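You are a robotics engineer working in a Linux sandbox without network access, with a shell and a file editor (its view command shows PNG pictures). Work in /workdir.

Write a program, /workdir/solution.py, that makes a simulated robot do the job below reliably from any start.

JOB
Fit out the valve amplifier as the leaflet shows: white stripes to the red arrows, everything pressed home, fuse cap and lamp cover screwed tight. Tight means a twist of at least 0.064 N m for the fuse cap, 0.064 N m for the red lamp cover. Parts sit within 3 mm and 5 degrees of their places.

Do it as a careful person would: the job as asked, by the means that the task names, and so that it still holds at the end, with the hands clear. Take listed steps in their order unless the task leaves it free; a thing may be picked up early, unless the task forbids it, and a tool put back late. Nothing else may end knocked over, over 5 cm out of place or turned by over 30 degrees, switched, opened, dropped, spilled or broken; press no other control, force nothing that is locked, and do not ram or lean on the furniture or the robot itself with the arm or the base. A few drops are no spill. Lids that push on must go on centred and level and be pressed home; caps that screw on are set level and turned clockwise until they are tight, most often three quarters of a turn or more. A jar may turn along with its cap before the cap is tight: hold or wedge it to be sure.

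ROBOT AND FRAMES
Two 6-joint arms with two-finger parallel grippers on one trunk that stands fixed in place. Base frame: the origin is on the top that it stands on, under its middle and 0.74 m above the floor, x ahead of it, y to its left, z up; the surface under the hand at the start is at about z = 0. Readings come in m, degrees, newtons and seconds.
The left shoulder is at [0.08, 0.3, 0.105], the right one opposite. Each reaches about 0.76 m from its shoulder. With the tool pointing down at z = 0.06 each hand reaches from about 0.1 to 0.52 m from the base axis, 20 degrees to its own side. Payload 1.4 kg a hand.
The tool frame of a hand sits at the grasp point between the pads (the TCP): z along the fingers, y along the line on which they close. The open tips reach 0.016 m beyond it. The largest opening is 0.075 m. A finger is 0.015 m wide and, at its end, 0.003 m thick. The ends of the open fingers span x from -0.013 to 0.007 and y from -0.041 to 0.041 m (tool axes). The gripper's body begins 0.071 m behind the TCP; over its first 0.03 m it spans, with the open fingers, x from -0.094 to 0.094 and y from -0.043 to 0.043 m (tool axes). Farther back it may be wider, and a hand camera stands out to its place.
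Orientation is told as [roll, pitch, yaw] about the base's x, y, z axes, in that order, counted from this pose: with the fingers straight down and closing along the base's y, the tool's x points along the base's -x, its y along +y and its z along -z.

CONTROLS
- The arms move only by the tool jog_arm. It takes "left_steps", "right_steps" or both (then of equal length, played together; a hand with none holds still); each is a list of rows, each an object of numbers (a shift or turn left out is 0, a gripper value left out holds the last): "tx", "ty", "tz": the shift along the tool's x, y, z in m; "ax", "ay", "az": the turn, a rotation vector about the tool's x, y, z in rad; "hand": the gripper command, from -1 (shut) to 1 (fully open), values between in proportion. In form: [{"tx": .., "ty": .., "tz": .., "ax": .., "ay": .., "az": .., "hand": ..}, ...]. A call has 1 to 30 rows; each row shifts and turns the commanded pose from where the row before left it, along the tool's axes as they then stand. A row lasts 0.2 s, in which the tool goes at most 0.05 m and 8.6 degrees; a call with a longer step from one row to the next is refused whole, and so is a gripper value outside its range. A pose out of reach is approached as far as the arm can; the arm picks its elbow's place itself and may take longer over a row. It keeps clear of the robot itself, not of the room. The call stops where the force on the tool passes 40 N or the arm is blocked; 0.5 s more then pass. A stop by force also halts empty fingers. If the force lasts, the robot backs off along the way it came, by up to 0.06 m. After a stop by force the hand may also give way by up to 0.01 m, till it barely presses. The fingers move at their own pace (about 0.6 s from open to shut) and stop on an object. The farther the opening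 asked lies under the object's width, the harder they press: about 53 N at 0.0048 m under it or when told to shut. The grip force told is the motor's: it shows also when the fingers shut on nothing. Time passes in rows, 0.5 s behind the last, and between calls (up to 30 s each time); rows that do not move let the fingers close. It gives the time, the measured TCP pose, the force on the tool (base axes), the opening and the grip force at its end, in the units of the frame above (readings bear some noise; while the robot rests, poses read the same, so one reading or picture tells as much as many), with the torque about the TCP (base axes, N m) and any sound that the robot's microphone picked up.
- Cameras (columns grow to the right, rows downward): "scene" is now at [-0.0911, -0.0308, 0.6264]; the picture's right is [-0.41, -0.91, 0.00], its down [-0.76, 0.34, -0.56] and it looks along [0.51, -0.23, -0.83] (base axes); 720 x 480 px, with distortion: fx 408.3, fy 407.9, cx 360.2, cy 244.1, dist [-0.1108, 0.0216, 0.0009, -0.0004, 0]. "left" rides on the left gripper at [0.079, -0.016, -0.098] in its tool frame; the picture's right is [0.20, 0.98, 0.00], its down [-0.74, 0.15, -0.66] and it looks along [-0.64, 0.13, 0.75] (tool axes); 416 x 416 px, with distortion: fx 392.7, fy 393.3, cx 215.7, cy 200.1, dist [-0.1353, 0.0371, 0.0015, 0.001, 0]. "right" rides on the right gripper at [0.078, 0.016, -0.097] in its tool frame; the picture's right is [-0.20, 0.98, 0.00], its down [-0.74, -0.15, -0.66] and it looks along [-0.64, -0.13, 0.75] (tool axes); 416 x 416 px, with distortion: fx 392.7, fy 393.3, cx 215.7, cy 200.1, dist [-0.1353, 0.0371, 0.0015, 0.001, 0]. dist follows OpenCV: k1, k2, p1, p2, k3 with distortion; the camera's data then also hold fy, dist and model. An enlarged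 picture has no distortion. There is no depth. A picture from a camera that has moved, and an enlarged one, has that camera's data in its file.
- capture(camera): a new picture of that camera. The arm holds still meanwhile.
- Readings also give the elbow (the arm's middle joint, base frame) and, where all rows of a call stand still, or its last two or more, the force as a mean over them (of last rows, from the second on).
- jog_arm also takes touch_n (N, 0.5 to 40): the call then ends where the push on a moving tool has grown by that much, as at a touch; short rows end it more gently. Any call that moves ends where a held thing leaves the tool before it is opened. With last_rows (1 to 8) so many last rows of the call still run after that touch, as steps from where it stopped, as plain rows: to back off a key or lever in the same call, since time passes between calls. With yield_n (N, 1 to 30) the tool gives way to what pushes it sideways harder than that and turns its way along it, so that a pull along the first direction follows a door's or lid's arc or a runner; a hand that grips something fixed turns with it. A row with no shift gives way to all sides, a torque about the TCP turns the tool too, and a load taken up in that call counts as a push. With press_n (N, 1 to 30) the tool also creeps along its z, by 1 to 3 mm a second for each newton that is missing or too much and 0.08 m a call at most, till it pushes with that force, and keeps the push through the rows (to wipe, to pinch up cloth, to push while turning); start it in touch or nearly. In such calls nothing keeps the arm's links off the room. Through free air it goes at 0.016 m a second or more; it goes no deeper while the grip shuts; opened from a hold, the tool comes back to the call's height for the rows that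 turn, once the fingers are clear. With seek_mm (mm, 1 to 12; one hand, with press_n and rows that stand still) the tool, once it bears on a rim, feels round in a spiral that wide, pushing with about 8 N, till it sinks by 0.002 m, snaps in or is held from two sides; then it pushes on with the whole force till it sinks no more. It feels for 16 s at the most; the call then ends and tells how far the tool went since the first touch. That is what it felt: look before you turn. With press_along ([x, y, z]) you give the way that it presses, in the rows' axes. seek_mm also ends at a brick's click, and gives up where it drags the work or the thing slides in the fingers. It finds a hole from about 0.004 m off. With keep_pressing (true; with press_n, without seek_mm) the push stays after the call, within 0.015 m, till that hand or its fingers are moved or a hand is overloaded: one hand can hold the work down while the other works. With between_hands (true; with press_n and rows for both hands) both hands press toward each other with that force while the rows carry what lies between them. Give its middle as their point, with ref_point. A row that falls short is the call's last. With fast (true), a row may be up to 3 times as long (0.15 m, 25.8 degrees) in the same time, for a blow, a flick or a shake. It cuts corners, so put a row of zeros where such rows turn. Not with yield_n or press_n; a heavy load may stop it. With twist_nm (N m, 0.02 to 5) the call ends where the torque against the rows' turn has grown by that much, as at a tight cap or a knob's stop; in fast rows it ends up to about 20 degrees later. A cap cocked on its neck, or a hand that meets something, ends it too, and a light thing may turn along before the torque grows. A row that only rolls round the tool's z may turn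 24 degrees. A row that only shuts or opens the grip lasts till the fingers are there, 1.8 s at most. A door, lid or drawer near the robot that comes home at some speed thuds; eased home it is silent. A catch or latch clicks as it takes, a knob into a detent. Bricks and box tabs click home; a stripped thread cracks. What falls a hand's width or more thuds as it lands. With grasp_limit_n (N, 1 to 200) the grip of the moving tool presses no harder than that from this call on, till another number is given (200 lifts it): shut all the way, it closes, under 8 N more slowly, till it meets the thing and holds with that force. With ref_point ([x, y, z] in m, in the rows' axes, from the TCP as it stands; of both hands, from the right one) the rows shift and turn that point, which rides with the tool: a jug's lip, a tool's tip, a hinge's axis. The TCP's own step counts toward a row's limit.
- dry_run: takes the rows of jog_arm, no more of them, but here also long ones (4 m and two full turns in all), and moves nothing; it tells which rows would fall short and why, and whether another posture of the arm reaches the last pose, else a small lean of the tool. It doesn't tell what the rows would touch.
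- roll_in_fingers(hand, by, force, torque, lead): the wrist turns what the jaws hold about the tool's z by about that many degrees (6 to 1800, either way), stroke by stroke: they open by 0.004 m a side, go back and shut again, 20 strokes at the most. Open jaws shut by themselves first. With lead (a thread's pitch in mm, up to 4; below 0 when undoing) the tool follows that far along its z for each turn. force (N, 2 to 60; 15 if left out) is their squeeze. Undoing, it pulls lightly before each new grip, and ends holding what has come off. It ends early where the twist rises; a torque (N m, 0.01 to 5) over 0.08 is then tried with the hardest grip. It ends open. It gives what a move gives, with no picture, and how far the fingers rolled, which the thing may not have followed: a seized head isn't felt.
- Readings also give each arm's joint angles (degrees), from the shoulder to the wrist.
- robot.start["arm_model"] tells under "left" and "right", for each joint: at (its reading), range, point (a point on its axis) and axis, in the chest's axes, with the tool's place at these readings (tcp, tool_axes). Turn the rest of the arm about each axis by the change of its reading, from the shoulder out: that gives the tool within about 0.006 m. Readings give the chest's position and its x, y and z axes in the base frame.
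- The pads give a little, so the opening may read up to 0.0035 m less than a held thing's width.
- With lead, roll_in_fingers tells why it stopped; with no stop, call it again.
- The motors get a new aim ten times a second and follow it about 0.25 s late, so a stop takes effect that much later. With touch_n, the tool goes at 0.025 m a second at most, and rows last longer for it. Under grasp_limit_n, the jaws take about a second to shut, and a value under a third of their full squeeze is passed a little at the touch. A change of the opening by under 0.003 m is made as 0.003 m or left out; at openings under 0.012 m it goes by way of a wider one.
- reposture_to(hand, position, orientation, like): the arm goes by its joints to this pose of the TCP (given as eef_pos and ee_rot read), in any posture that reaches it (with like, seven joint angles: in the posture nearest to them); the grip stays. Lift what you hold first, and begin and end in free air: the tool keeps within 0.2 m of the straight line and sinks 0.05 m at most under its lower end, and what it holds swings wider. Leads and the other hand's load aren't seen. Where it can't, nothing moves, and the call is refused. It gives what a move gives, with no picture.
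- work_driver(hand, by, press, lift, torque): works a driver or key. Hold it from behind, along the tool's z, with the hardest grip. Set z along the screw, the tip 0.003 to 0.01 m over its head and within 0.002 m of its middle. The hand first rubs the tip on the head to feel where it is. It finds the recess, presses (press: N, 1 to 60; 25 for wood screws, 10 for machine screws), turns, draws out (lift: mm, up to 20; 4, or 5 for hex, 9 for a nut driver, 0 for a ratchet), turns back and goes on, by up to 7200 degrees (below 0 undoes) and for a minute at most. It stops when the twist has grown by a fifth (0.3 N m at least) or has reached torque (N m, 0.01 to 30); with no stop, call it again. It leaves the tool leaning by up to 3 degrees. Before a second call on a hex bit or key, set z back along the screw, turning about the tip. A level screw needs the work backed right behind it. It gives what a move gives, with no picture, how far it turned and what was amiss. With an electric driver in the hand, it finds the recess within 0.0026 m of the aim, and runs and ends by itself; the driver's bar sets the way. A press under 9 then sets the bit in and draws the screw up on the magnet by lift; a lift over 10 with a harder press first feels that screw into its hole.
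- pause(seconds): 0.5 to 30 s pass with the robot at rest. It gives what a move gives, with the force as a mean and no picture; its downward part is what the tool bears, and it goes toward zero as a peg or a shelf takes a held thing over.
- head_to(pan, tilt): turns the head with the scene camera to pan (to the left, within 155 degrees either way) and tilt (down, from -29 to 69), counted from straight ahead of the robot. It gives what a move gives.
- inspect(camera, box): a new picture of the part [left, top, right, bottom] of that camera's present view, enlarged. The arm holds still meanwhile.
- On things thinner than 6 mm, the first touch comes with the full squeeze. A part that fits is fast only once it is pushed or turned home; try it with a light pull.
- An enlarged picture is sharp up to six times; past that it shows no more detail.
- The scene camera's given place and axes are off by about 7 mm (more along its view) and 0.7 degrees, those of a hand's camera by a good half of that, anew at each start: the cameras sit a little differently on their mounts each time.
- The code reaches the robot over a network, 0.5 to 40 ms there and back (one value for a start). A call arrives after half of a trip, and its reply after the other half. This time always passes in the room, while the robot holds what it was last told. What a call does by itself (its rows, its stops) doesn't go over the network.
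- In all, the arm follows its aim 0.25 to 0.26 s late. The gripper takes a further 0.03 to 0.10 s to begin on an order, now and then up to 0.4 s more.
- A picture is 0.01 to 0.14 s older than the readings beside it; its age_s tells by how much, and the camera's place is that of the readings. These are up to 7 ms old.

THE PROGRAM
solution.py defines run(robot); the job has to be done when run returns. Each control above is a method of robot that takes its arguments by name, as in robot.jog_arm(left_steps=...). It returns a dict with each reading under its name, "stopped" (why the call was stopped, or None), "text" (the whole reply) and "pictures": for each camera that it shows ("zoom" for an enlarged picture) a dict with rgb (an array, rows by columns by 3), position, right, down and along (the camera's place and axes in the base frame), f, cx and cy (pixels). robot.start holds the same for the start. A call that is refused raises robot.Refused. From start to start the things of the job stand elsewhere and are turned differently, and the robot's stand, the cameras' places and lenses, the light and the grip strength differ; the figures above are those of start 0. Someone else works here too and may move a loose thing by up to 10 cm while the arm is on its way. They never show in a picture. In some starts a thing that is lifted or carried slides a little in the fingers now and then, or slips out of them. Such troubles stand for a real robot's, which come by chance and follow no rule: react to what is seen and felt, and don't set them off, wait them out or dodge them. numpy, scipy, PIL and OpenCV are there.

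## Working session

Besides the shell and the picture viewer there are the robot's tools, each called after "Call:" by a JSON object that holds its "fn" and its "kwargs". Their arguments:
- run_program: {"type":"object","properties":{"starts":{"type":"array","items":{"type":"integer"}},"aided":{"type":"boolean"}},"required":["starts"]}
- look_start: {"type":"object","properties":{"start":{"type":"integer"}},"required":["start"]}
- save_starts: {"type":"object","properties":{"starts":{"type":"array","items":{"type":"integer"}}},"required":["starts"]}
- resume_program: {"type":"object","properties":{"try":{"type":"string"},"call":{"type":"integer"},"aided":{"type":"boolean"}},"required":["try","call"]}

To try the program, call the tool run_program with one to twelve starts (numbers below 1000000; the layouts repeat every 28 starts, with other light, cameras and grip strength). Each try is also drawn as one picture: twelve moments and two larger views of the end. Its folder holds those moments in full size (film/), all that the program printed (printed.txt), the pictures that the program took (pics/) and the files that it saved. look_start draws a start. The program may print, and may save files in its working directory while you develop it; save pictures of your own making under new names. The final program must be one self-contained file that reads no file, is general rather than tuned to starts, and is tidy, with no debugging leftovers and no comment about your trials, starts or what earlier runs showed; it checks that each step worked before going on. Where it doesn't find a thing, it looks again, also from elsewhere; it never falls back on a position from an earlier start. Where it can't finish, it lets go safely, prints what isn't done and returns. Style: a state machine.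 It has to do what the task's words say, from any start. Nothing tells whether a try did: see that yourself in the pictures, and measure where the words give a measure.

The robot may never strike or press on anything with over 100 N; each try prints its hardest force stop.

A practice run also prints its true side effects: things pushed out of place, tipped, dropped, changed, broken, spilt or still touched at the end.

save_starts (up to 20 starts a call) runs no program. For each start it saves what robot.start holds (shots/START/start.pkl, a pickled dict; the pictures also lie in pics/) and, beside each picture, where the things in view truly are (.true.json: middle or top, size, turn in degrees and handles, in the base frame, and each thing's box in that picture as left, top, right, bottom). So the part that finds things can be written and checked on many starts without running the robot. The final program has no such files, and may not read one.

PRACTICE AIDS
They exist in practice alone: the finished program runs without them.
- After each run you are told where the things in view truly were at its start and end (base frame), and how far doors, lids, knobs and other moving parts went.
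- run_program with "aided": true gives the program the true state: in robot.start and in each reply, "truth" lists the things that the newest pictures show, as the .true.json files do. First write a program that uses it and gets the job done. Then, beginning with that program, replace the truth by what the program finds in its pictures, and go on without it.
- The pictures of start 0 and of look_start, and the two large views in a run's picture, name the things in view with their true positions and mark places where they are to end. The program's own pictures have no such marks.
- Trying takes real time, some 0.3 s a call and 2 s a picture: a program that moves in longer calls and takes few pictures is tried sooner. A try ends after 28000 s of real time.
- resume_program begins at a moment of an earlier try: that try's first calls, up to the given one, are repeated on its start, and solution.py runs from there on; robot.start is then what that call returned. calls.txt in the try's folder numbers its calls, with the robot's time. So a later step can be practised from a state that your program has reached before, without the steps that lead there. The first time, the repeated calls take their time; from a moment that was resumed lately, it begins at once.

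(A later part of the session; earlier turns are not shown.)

```bash
cd /workdir; sed -n 300,345p runs/028_start7/log.txt | cut -c1-200; echo ...; tail -110 runs/028_start7/log.txt | cut -c1-200 | tail -75; cat dev/wrap.py
```

```text
 644    rack right n 1 False el 33 d [0. 0.] -0.0 cam moved [0. 0. 0.] [0. 0. 0.]
 644    check #72 q 0.53 moved [-4.9  2.7  2.1] stripe 0 or 1 err [-2.5  1.8  2.1] tyaw 106/0 ttilt 0
 644    level 2.1 -> [-0.1 -0.1 -0.3]
 646    rack right n 0 False el 39 d [0. 0.] -0.0 cam moved [ 0. -0.  0.] [0. 0. 0.]
 646    check #73 q 0.42 moved [ 0.4 -2.  -0. ] stripe 0 or 1 err [-2.1  0.3  1.8] tyaw 106/0 ttilt 0
 646    level 1.8 -> [-0.1 -0.1 -0.2]
 646 approach cpu 0.8 
 650    take w 26.2 miss [-0.5  0.   3.1] F [-0.3  0.1  0. ] g 50.3
 651    inhand #74 q 0.44 reg 0 stripe 0 d [0.6 1.6 0. ] [1.8 0.4 0. ] foot [-77.6 317.   32.3] err [-1.4  0.4  1.2] tyaw 106/1 ttilt 1
 651 grasp cpu 0.4 
 657 carry cpu 0.5 -> SEAT [-2. 74. 45.] toolz [  9.9  -5.9 -99.3]
 657    inhand #75 q 0.43 reg 0 stripe 0 d [-0.8  0.1  0.1] [0.1 0.5 0. ] foot [-2.5 74.4 72.1] err [-0.7  1.4 -1. ] tyaw -73/-178 ttilt 1
 657    holder [-2.6 75.7 55.5] d [-0.7  1.7  0. ]
 657 TROUBLE in insert : the stripe of the short valve does not show
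 658 recover cpu 0.0 
 663    rack right n 3 True el 42 d [-2.4 -1.9] -0.8 cam moved [ 1.6 -2.1 -0.8] [-0.5 -0.3 -0. ]
 665 carry cpu 0.9 -> hole [-71.9 252.    8. ] toolz [  6.1   8.  -99.5]
 665    inhand #76 q 0.52 reg 0 stripe 0 d [-0.  -0.   0.2] [-0.   0.2 -0. ] foot [-72.1 251.4  38.1] err [-0.7  0.4  0.1] tyaw 19/-87 ttilt 1
 665    rack right n 3 True el 43 d [-0.   0.6] 0.0 cam moved [ 2.  -2.4 -0.2] [-0.3 -0.2 -0.2]
 666    inhand #77 q 0.51 reg 0 stripe 0 d [-0.  -0.7  0.1] [-0.3  0.2 -0. ] foot [-77.8 254.6  37.9] err [ 0.9 -1.5 -0.1] tyaw 19/-87 ttilt 1
 666    rack right n 4 True el 43 d [ 0.2 -0.5] 0.3 cam moved [ 1.   0.  -0.6] [-0.2 -0.3  0. ]
 667    inhand #78 q 0.52 reg 0 stripe 0 d [0.1 0.6 0.3] [ 0.3 -0.  -0. ] foot [-74.5 251.6  37.3] err [ 1.9 -1.1 -0.7] tyaw 19/-87 ttilt 1
 667    rack right n 3 True el 43 d [0.4 0.1] -0.1 cam moved [-1.   0.4  0. ] [-0.   0.1  0.1]
 670    hover miss [ 0.3 -0.5 -2.1]
 675    push 4.0 foot [-74.6 251.6   9.1] F [-2.9 -3.7  0.7]
 676    slide [-0.6 -0.8  0. ] -> True foot [-75.  252.1   9.3] aim [-74.1 251.3   8. ]
 679 set_down cpu 1.2 
 679 choose cpu 3.4 === short valve at [-74.1 251.3  46. ] stands 1 may_seat 1 cost 0.7 right
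 686    rack right n 2 True el 41 d [-1.5 -0.2] 0.2 cam moved [-0.5 -2.  -1.8] [-0.4  0.2 -0.1]
 686    check #79 q 0.43 moved [-0.3 -0.9  0.5] stripe 1 or 1 err [ 0.9 -1.4  0.5] tyaw 19/-72 ttilt 0
 686    level 0.5 -> [ 0.   0.1 -0.2]
 686 approach cpu 0.3 
 689    take w 26.7 miss [-0.7  0.6  1.1] F [-1.4 -1.7  0.4] g 49.4
 691    inhand #80 q 0.45 reg 0 stripe 1 d [-2.5 -0.1  0.8] [0.2 1.5 0.6] foot [-77.1 251.4  28.7] err [-0.1 -1.7  0.7] tyaw 19/-71 ttilt 1
 691 grasp cpu 0.3 
 695 carry cpu 0.5 -> SEAT [-2. 74. 45.] toolz [  9.5   8.1 -99.2]
 695    inhand #81 q 0.44 reg 14 stripe 1 d [-0.5  0.1 -0.3] [-0.   0.4 -1. ] foot [-2.9 79.8 72.4] err [-0.9 -0.5 -0.7] tyaw -88/-179 ttilt 1
 695    holder [-2.3 74.5 55.5] d [-0.3  0.5  0. ]
 696    inhand #82 q 0.45 reg 11 stripe 1 d [-0.1 -0.1 -0. ] [ 0.1 -0.1 -0.1] foot [-4.3 78.  68.9] err [-0.6 -1.  -0.1] tyaw -87/-178 ttilt 2
 696    holder [-2.1 74.3 55.5] d [ 0.2 -0.3  0. ]
 701    hover miss [ 0.4 -0.1  0.5]
 704    lower -> True foot [-0.7 73.5 46.2] aim [-2.1 74.3 45. ]
 705    push 9.0 foot [-1.5 74.8 45.3] F [-2.2 -1.   8.5]
 707    push 18.0 foot [-1.8 74.8 44.7] F [-0.1 -0.9 16.8]
 708    ! jog_arm heard: snap
 708    push 23.0 foot [-2.2 74.6 43.8] F [ 0.9 -0.6 21.6]
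...
 901 insert cpu 0.6 
 901    CONFIRM #105 valve shield q 0.63 d [-0.2 -0.2  0.6] tilt 0.5 err [-0.5 -0.   0. ] tyaw -42/-133 ttilt 0 
 901 confirm cpu 0.3 
 901 choose cpu 5.0 === valve shield at [ 292.3 -344.7   18.4] stands 0 may_seat 1 cost 9.2 right
 910    check #106 q 0.73 moved [ 0.3  3.8 -0.9] stripe 0 or 1 err [-0.8  1.1 -0.7] tyaw -85/-2 ttilt 90
 914    check #107 q 0.51 moved [ 0.1 -2.2  0.7] stripe 0 or 1 err [-0.7 -1.2 -0.5] tyaw -85/-2 ttilt 90
 914    level -0.0 -> [ 0. -0.  0.]
 917    check #108 q 0.60 moved [-0.   0.4 -0.9] stripe 0 or 1 err [-0.8 -0.7 -0.9] tyaw -85/-2 ttilt 90
 917    level -0.4 -> [ 0.  -0.   0.2]
 917 approach cpu 3.4 
 922    take w 33.3 miss [2.4 0.5 2.8] F [ 3.6 -2.1  0.6] g 49.8
 923    inhand #109 q 0.68 reg 0 stripe 1 d [0.3 0.8 0.1] [ 1.1 -0.2 -0. ] foot [ 234.  -323.6   33.6] err [-1.1 -1.1  0.1] tyaw -95/-9 ttilt 90
 923 grasp cpu 0.3 
 929 carry cpu 1.2 -> lay [-157.4  367.6   17.5] toolz [ 36.7  64.  -67.5]
 929    inhand #110 q 0.61 reg 0 stripe 1 d [ 0.2  0.5 -0.1] [ 0.8 -0.1 -0. ] foot [-160.2  368.2   41.1] err [-1.5  2.   4.4] tyaw -28/60 ttilt 90
 935 set_down cpu 0.3 
 935 choose cpu 4.8 === valve shield at [-139.   397.4   17.5] stands 0 may_seat 1 cost 2.0 left
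 943    check #111 q 0.56 moved [-0.4 -0.5  4. ] stripe 0 or 1 err [-1.2  3.   3.7] tyaw -29/60 ttilt 90
 950    check #112 q 0.80 moved [-0.7 -0.1 -3.3] stripe 0 or 1 err [-1.7  2.7  0.1] tyaw -29/60 ttilt 90
 950    level 0.6 -> [ 0.   0.  -0.1]
 950 approach cpu 0.9 
 954    take w 33.3 miss [0.2 1.4 2.8] F [-0.3 -0.1  0.8] g 49.7
 955    inhand #113 q 0.69 reg 0 stripe 1 d [-0.6 -0.2 -0.5] [0.1 1.2 0. ] foot [-151.7  382.1   46. ] err [-2.4  3.1 -0.2] tyaw -28/61 ttilt 90
 955 grasp cpu 0.3 
 960 carry cpu 0.2 -> stand [-168.3  248.1    0. ] toolz [-19.3 -79.3 -57.8]
 960    inhand #114 q 0.65 reg 0 stripe 1 d [-0.3 -0.1 -0.5] [ 0.1 -0.  -0. ] foot [-166.8  246.7   18.4] err [-1.3 -1.5  2.4] tyaw 91/-5 ttilt 1
 965 set_down cpu 0.3 
 965 choose cpu 4.3 === valve shield at [-168.3  248.1   35. ] stands 1 may_seat 1 cost 0.6 right
 975    check #115 q 0.63 moved [-0.7  0.   2.8] stripe 0 or 1 err [-1.8  1.5  2.8] tyaw 91/-5 ttilt 0
 975    level 2.8 -> [-0.  -0.2 -0.2]
 975 approach cpu 0.4 
 979    take w 33.8 miss [-0.4  0.8  1.8] F [0.  0.2 0.1] g 50.0
 980    inhand #116 q 0.56 reg 0 stripe 1 d [0.8 0.  0.5] [ 0.2 -0.  -0. ] foot [-162.6  240.1   33.7] err [-0.4  0.7  2.7] tyaw 91/-5 ttilt 0
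 980 grasp cpu 0.4 
 985 carry cpu 0.3 -> SEAT [-2. 74. 55.] toolz [ 28.1   1.3 -96. ]
 985    inhand #117 q 0.62 reg 0 stripe 1 d [-0.3 -0.   0.2] [-0.1  0.1 -0. ] foot [ -1.4  76.6 133.5] err [-0.1 -0.5 -0.5] tyaw -52/-148 ttilt 0
 988    hover miss [-0.5  0.3  0.6]
 998    hover miss [-0.1  0.  -1.7]
1000    stir 4.9 from [-1.  72.4 77. ] F [4.1 2.8 4.7]
1008    push 8.0 foot [-4.  73.9 59.4] F [ 2.4 -0.2  2.3]
1013    hover miss [-0.6  1.3 -1.4]
1015    stir 4.9 from [-1.8 73.2 58.7] F [0.3 1.5 6.3]
1022    push 8.0 foot [-1.7 73.6 55.8] F [-0.2  0.6  7.7]
1022    lower -> True foot [-1.7 73.6 55.8] aim [-2. 74. 55.]
1024    push 9.0 foot [-1.8 73.7 55.7] F [0.5 1.4 9.2]
1025    push 18.0 foot [-2.4 73.5 54.8] F [-0.3 -0.2 15.3]
1027    push 23.0 foot [-2.8 73.3 53.9] F [-0.9  0.2 20.2]
1030 insert cpu 0.5 
1030    CONFIRM #118 valve shield q 0.54 d [ 0.5 -0.   2. ] tilt 0.4 err [-0.5 -0.  -1. ] tyaw -52/-148 ttilt 0 
1030 confirm cpu 0.3 
1030 choose cpu 0.0 
1031    CONFIRM #119 valve shield q 0.54 d [0.5 0.4 1.3] tilt 0.7 err [-0.5 -0.  -1. ] tyaw -52/-148 ttilt 0 
1035    hover miss [-0.1 -0.3  0.1]
1038    push 9 foot [ -2.2  73.8 126.3] F [-0.5  0.   7.2]
1039    push 18 foot [ -4.9  73.  124.8] F [-1.3  0.1 15.2]
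1040    ! jog_arm heard: snap
1040    push 25 foot [ -2.8  73.6 124.1] F [-0.2 -0.1 22.2]
1043 press cpu 0.4 
1043    CONFIRM #120 valve shield q 0.55 d [-0.8 -0.1  0.7] tilt 0.3 err [-0.5 -0.   0. ] tyaw -52/-148 ttilt 0 
1043 confirm cpu 0.3 
1043 choose cpu 2.6 
1043 choose cpu 2.7 
1043 choose cpu 2.7 
1043 choose cpu 2.7 
1043 choose cpu 3.0 
1043 choose cpu 3.1 
1043 choose cpu 3.1 
1043 choose cpu 3.2 
1043 choose cpu 3.2 
1043 choose cpu 3.1 
1043 choose cpu 3.0 
1043 choose cpu 3.2 
1043 choose cpu 0.0 
1076 finish cpu 0.0 
1076 END real 1020 cpu 237
"""Dev harness: logs states, saves annotated pictures and a record of looks."""
import sys,time,pickle,warnings,traceback,os; sys.path.insert(0,'/workdir/dev'); warnings.simplefilter('ignore')
import sol
from sol import *
np.set_printoptions(precision=1,suppress=True,linewidth=220)
_f=open('log.txt','w'); _t=time.time(); J=[None]; TR=[[]]; TC=[None]; N=[0]; LIMIT=[1500]
def L(*a): print('%4.0f'%(J[0].rig.reply['clock'] if J[0] else 0),*a,file=_f,flush=True)
def extra(r): return ' | '.join(l for l in r['text'].split('\n') if not l.startswith(('left_','right_','chest','head','clock','left joints','right joints','truth')))
def around(obj,name,after=None,before=None):
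    f=getattr(obj,name)
    def g(*a,**k):
        s=before(*a,**k) if before else None
        r=f(*a,**k)
        if after: after(r,s,*a,**k)
        return r
    setattr(obj,name,g)
def ch(p): return apply(inverse(J[0].bench.chassis),p)*1000
def truth_of(part):
    if TC[0] is None or J[0].bench is None: return None
    G=J[0].bench.chassis@inverse(TC[0]); T=[(apply(G,t['centre']),t) for t in TR[0] if t['name']==part.kind.name and 'centre' in t]
    if not T: return None
    c,t=min(T,key=lambda e:np.linalg.norm(e[0]-part.middle)); return c,wrap(t.get('yaw',0)*DEG+heading(G[:3,0])),t.get('tilt')
def vs(part):
    t=truth_of(part)
    return '' if t is None else 'err %s tyaw %.0f/%.0f ttilt %s'%((part.middle-t[0])*1000,t[1]/DEG,heading(part.frame[:3,0 if part.stands else 2])/DEG,t[2])
def line(im,p,pts,col,closed=False):
    px=p.project(pts)
    if px.min()>-3000: cv2.polylines(im,[np.round((px*2+.5)*16).astype(np.int32)],closed,col,1,cv2.LINE_AA,4)
def outline(im,p,kind,frame,col):
    for h in (0,kind.length) if not kind.stripe else (.002,.014,.033,kind.length):
        line(im,p,apply(frame,kind.radius_at(h)*circle(24)+h*UP),col,True)
    if kind.stripe: line(im,p,apply(frame,[(.0143,0,.012),(.0143,0,.016)]),(0,0,255))
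def shot(tag,sight,part,**k):
    N[0]+=1; p=sight.picture; im=cv2.resize(p.rgb[...,::-1].copy(),None,fx=2,fy=2,interpolation=cv2.INTER_CUBIC)
    outline(im,p,part.kind,part.frame,(0,255,0)); cv2.putText(im,'%d %s %s'%(N[0],tag,part.kind.name),(5,22),0,.7,(0,255,255),2)
    os.makedirs('m',exist_ok=True); cv2.imwrite('m/%03d.jpg'%N[0],im); rig=J[0].rig; B=J[0].bench
    d=dict(p.__dict__); d['rgb']=cv2.imencode('.png',p.rgb)[1]
    pickle.dump(dict(tag=tag,pic=d,kind=part.kind.name,frame=part.frame,truth=truth_of(part),gains=J[0].eyes.gains[p.camera],joints={s:rig.joints(s) for s in SIDES},width={s:rig.width(s) for s in SIDES},
      chassis=B.chassis,rack=B.rack,tray=B.tray,leaflet=B.leaflet,parts=[(q.kind.name,q.frame,q.quality,q.fitted) for q in B.parts if q is not part],**k),open('m/%03d.pkl'%N[0],'wb'))
    return '#%d'%N[0]
def harness(robot,steps=None,kinds=None):
    job=Job(robot); J[0]=job; rig=job.rig
    if steps:
        for s in job.seats: s.done=s.step not in steps or bool(kinds and s.kind not in kinds)
    FO=lambda side:np.array(rig.reply[side+'_contact_force'])
    def jogged(side,joints,*a,**k): Q['jog']=np.reshape(joints,(-1,6))
    around(rig,'jog',before=jogged)
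    def called(r,s,control,**k):
        if 'truth' in r and control in('capture','inspect'):
            TR[0]=r['truth']
            for t in r['truth']:
                if t['name']=='amplifier chassis': TC[0]=flat_pose(*t['centre'][:2],(t['yaw']+90)*DEG)@pose(place=(-.0045,.002,0))
        if r.get('stopped') or 'heard' in r['text'] or 'out of reach' in r['text']: L('   !',control,extra(r)[:300])
        if 'out of reach' in r['text'] and control=='jog_arm': L('     rows',np.round(Q['jog'][::3]/DEG).astype(int).tolist())
    around(rig,'call',called)
    for st in State:
        if st is State.DONE: continue
        def make(st,f):
            def g():
                t=time.process_time()
                if rig.reply['clock']>LIMIT[0] and st is State.CHOOSE: L('TIME LIMIT'); return State.FINISH
                if rig.reply['clock']>LIMIT[0]+150: raise RuntimeError('time limit')
                try: r=f()
                except Trouble as e: L('TROUBLE in',st.value,':',e); raise
                B=job.bench; x=''
                if st in(State.SURVEY,State.SEARCH): x=str([(k.name,int(B.missing(k))) for k in KINDS if B.missing(k)])+' unseen %d'%len(job.eyes.unseen)
                if st is State.CHOOSE and r is State.APPROACH: x='=== %s at %s stands %d may_seat %d cost %.1f %s'%(job.part.kind.name,ch(job.part.middle),job.part.stands,job.may_seat,job.pick.cost,job.pick.side)
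                if st is State.CARRY: x='-> %s %s'%('SEAT' if isinstance(job.place,Seat) else 'hole' if isinstance(job.place,Hole) else 'stand' if job.frame[2,2]>.8 else 'lay',ch(job.frame[:3,3]))+' toolz %s'%(rig.tool(job.arms.side)[:3,2]*100)
                L(st.value,'cpu %.1f'%(time.process_time()-t),x); return r
            return g
        setattr(job,st.value,make(st,getattr(job,st.value)))
    def refitted(r,s,sight,bench,part,*a):
        if sight.picture.camera!='scene' and part is job.part: L('   check',shot('check',sight,part,prior=s),'q %.2f'%r,'moved',(part.frame[:3,3]-s[:3,3])*1000,'stripe',int(part.stripe_seen),'or',int(part.oriented),vs(part))
    around(sol,'refit',refitted,lambda sight,bench,part,*a:part.frame.copy())
    Q={}
    _fs=sol.find_stripe
    def held(r,s,sight,part,tool):
        Q.update(held=r)
        if r<.5*part.kind.least: L('   MISTAKEN',shot('hand',sight,part,prior=part.frame,level=None),'q %.2f'%r,vs(part))
    around(sol,'fit_held',held); around(sol,'find_stripe',lambda r,s,*a:Q.update(stripe=r))
    around(Eyes,'register',lambda r,s,*a:Q.update(reg=r))
    around(Eyes,'give_up',lambda r,s,e,part:L('   GIVE UP',part.kind.name,ch(part.middle)))
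    around(rig.calibration,'take_in_level',lambda r,s,p,point,level:L('   level %.1f'%((point[2]-level)*1000),'->',(apply(r,point)-point)*1000))
    def looked(r,s,eyes,target=None,level=None):
        part=eyes.arms.held; d=step_between(s,eyes.arms.grip)
        L('   inhand',shot('hand',r,part,prior=rig.tool(eyes.arms.side)@s,level=level),'q %.2f'%Q['held'],'reg',Q['reg'],'stripe',int(Q.get('stripe',0)),'d',d[:3]*1000,d[3:]/DEG,'foot',ch(part.frame[:3,3]),vs(part))
    around(Eyes,'look_in_hand',looked,lambda eyes,*a,**k:eyes.arms.grip.copy())
    around(Eyes,'find_holder',lambda r,s,eyes,sight,kind,place:L('   holder',ch(r),'d',(r-place)*1000))
    around(sol,'rack_holes',lambda r,s,*a:Q.update(holes=len(r[0])))
    def racked(r,s,eyes,sight,doubt):
        B=job.bench; c=sight.picture.camera; d=(sight.picture.frame@inverse(s[1]))
        L('   rack',c,'n',Q['holes'],r,'el %.0f'%(np.arcsin(-sight.picture.frame[2,2])/DEG),'d',(B.rack[:2,3]-s[0][:2,3])*1000,'%.1f'%(heading((inverse(s[0])@B.rack)[:3,0])/DEG),'cam moved',(apply(d,B.rack[:3,3])-B.rack[:3,3])*1000,Rotation.from_matrix(d[:3,:3]).as_rotvec()/DEG)
    around(Eyes,'find_rack',racked,lambda eyes,sight,doubt:(job.bench.rack.copy(),sight.picture.frame.copy()))
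    around(rig,'push',lambda r,s,side,point,force:L('   push',force,'foot',ch(apply(rig.tool(side),point)),'F',FO(side)))
    around(Hands,'take',lambda r,s,h,part,pick:L('   take w %.1f'%(h.width*1000),'miss',step_between(pick.tool,rig.tool(pick.side))[:3]*1000,'F',FO(pick.side),'g',rig.reply[pick.side+'_grasp_force']))
    around(sol,'fit_near',lambda r,s,sight,*a:Q.update(near=r,sight=sight))
    def confirmed(r,s,eyes,part):
        f,m=Q['near']; x=''; p=Part(part.kind,f.copy())
        if part.kind.stripe: x='stripe %d %.1f'%(_fs(Q['sight'],p),wrap(heading(p.frame[:3,0])-heading(job.bench.chassis[:3,0])-np.pi)/DEG)
        t=truth_of(part)
        if t and part.kind.stripe: x+=' TRUEYAW %.1f'%(wrap(t[1]-heading(job.bench.chassis[:3,0]))/DEG)
        L('   CONFIRM',shot('confirm',Q['sight'],p,prior=part.frame),part.kind.name,'q %.2f'%m,'d',(f[:3,3]-part.frame[:3,3])*1000,'tilt %.1f'%(np.arccos(f[2,2])/DEG),vs(part),x)
    around(Eyes,'find_seated',confirmed)
    foot=lambda:ch(apply(rig.tool(job.arms.side),job.arms.grip[:3,3]))
    around(Hands,'slide_in',lambda r,s,h,place,frame,way:L('   slide',way,'->',r,'foot',foot(),'aim',ch(frame[:3,3])))
    around(Hands,'lower_in',lambda r,s,h,place,frame:L('   lower ->',r,'foot',foot(),'aim',ch(frame[:3,3])))
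    around(Hands,'stir',None,lambda h,frame,height,radius:L('   stir %.1f from'%(radius*1000),foot(),'F',FO(job.arms.side)))
    around(Descent,'hover_at',lambda r,s,d,*a:L('   hover miss',d.miss()*1000))
    around(rig,'twist',lambda r,s,side:L('   twist %.2f'%r,'w %.1f'%(rig.width(side)*1000),'z %.1f'%(rig.tool(side)[2,3]*1000),'F',FO(side)))
    around(rig,'would_reach',lambda r,s,side,tool:r or L('   would not reach',side,own_arm_gaps(side,joints_for(side,tool))*1000))
    return job
def go(job):
    try: job.run()
    except Exception: L(traceback.format_exc()); print('CRASH')
    L('END real %.0f cpu %.0f'%(time.time()-_t,time.process_time()))
```

```bash
cd /workdir; ls runs/028_start7 runs/028_start7/film | head -40; cat runs/028_start7/printed.txt | head -30; grep -n "survey\|search" runs/028_start7/log.txt | cut -c1-200| head; cat dev/symb.py
```

```text
runs/028_start7:
calls.txt
film
film.png
log.txt
m
pics
printed.txt
solution.py

runs/028_start7/film:
00_0s.png
01_31s.png
02_79s.png
03_121s.png
04_170s.png
05_242s.png
06_385s.png
07_535s.png
08_663s.png
09_775s.png
10_962s.png
11_1076s.png
insert: the stripe of the short valve does not show
Not done: step 5, a valve shield.
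Not done: step 6, a white fuse.
Not done: step 6, a pilot bulb.
Not done: step 7, a fuse cap.
Not done: step 7, a red lamp cover.
Not done: step 8, a cream knob.
Not done: step 8, a cream knob.
Not done: step 8, a cream knob.
Not done: step 8, a cream knob.
3:  44 survey cpu 27.2 [('rectifier valve', 1), ('cream knob', 2), ('valve shield', 1), ('pilot bulb', 1), ('fuse cap', 1)] unseen 997
4:  73 search cpu 1.3 [('rectifier valve', 1), ('cream knob', 1), ('valve shield', 1), ('pilot bulb', 1), ('fuse cap', 1)] unseen 864
5:  76 search cpu 1.1 [('rectifier valve', 1), ('cream knob', 1), ('pilot bulb', 1), ('fuse cap', 1)] unseen 743
6:  79 search cpu 1.2 [('rectifier valve', 1), ('cream knob', 1), ('pilot bulb', 1)] unseen 668
7:  82 search cpu 0.9 [('rectifier valve', 1)] unseen 597
8:  86 search cpu 0.8 [('rectifier valve', 1)] unseen 545
9:  89 search cpu 0.5 [('rectifier valve', 1)] unseen 496
10:  95 search cpu 0.5 [('rectifier valve', 1)] unseen 428
11: 102 search cpu 0.7 [('rectifier valve', 1)] unseen 416
13: 104 search cpu 3.1 [('rectifier valve', 1), ('valve shield', 1)] unseen 471
from data import *
KIND={k.name:k for k in KINDS}; LAY=pickle.load(open('/workdir/dev/layouts.pkl','rb'))
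def bench_of(i):
    d=LAY[i]; B=Bench(d['chassis']); B.rack,B.tray,B.leaflet=d['rack'],d['tray'],d['leaflet']; B.parts=[Part(KIND[n],resting_frame(f[:3,3],f[:3,2]),stripe_seen=True) for n,f in d['parts']]
    return B,Calibration(pickle.load(open(f'/workdir/shots/{i}/start.pkl','rb')))
def future(B,seats): return [s for seat in seats if not seat.done for s in Part(seat.kind,seat.frame(B.chassis)).solids()]
class PO:
    joints=lambda s:PARK
    would_reach=lambda s,t:own_arm_gaps(s,joints_for(s,t))[0]>-.012
def leg(B,C,p,seat,seats,may):
    pl=Plan(C,B,p,[seat],future(B,seats)); pk=pl.pick(may,PO)
    if not pk or pk.cost>HOPELESS: return ('NOPICK' if not pk else 'NOPLAN(seat %.1f)'%pl.to_seat.min())+str(apply(inverse(B.chassis),p.middle)[:2]*100),None
    grip=inverse(pk.tool)@p.frame; ch=next(pl.puts(pk.side,pk.opening,grip,may,True),None)
    if not ch: return 'NOPUT',None
    where,p.frame=ch; T=inverse(grip); lean=np.arctan2(-(spun(-heading(T[:3,1])-np.pi/2)@T)[0,2],-T[2,2])/DEG
    return '%s%s%.0f%s '%('!'*int(pk.cost>7),pk.side[0],lean,'S' if isinstance(where,Seat) else 'h' if isinstance(where,Hole) else 's' if p.stands else 'l'),where
def exposed(B,C,p,seats):
    step=min(s.step for s in seats if s.kind is p.kind)
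    before=[x for s in seats if not s.done and s.step<=step and not(s.kind is p.kind and sum(q.kind is p.kind and not q.done for q in seats)==1) for x in Part(s.kind,s.frame(B.chassis)).solids()]
    if gaps(before,p.middle+[[0,0,.05]],.09,floor=False)>.05: return False
    return Reaches(C,B.obstacles([p])+before,p,[rest_of(p)[0]],grasps_of(p.kind),.3).cost.min(initial=9)>1.1
if __name__=='__main__':
  for i in map(int,sys.argv[1:]):
    B,C=bench_of(i); seats=leaflet_seats(); t0=time.time(); o=[]; legs=0
    for p in B.parts:
        if exposed(B,C,p,seats):
            t,w=leg(B,C,p,[s for s in seats if s.kind is p.kind][0],seats,False); legs+=1; o.append('*'+p.kind.name[:4]+':'+t.strip())
    for seat in seats:
        parts=[p for p in B.parts if p.kind is seat.kind and not p.fitted]
        if not parts: o.append('-'); continue
        picks=[Plan(C,B,p,[seat],future(B,seats)).pick(True,PO) for p in parts]
        k=min(range(len(parts)),key=lambda k:picks[k].cost if picks[k] else 99); p=parts[k]; txt=seat.kind.name.split()[0][:4]+seat.kind.name.split()[1][:2]+':'
        for n in range(6):
            t,where=leg(B,C,p,seat,seats,True); txt+=t; legs+=1
            if not isinstance(where,Rest): break
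        else: txt+='LOOP'
        p.frame=seat.frame(B.chassis); p.fitted=seat.done=True; o.append(txt.strip())
    print(i,'legs',legs,'%.0fs'%(time.time()-t0),'|'.join(o),flush=True)
```

Call:
{"fn": "look_start", "kwargs": {"start": 7}}

```text
clock: 0.0
left_eef_pos: [0.399, 0.2968, 0.1178]
left_ee_rot: [-0.3, 0.8, 0.1]
left_contact_force: [-0.4, -0.1, 0.7]
left_ft_torque: [0.02, -0.03, 0.0]
left_width: 0.075
left_grasp_force: 0.1
left_joint angles: [0.4, 25.7, 0.0, 74.8, 80.3, 89.7, 0.5]
left_elbow: [0.1951, 0.299, 0.3428]
right_eef_pos: [0.1874, -0.6297, 0.1245]
right_ee_rot: [-1.7, -0.3, -0.4]
right_contact_force: [-1.2, -0.1, -0.5]
right_ft_torque: [0.0, 0.03, 0.02]
right_width: 0.075
right_grasp_force: 0.0
right_joint angles: [-62.3, 20.6, 0.0, 80.2, 77.5, 90.5, -61.9]
right_elbow: [0.112, -0.3999, 0.3519]
chest position: [0.0002, -0.0002, 0.105]
chest axes: [[1.0, 0.0, 0.0], [0.0, 1.0, 0.0], [0.0, 0.0, 1.0]]
head pan, tilt: [-28.6, 61.4]
pictures: runs/029_start7/pics/000_scene.png, runs/029_start7/pics/000_right.png, runs/029_start7/pics/000_left.png
```

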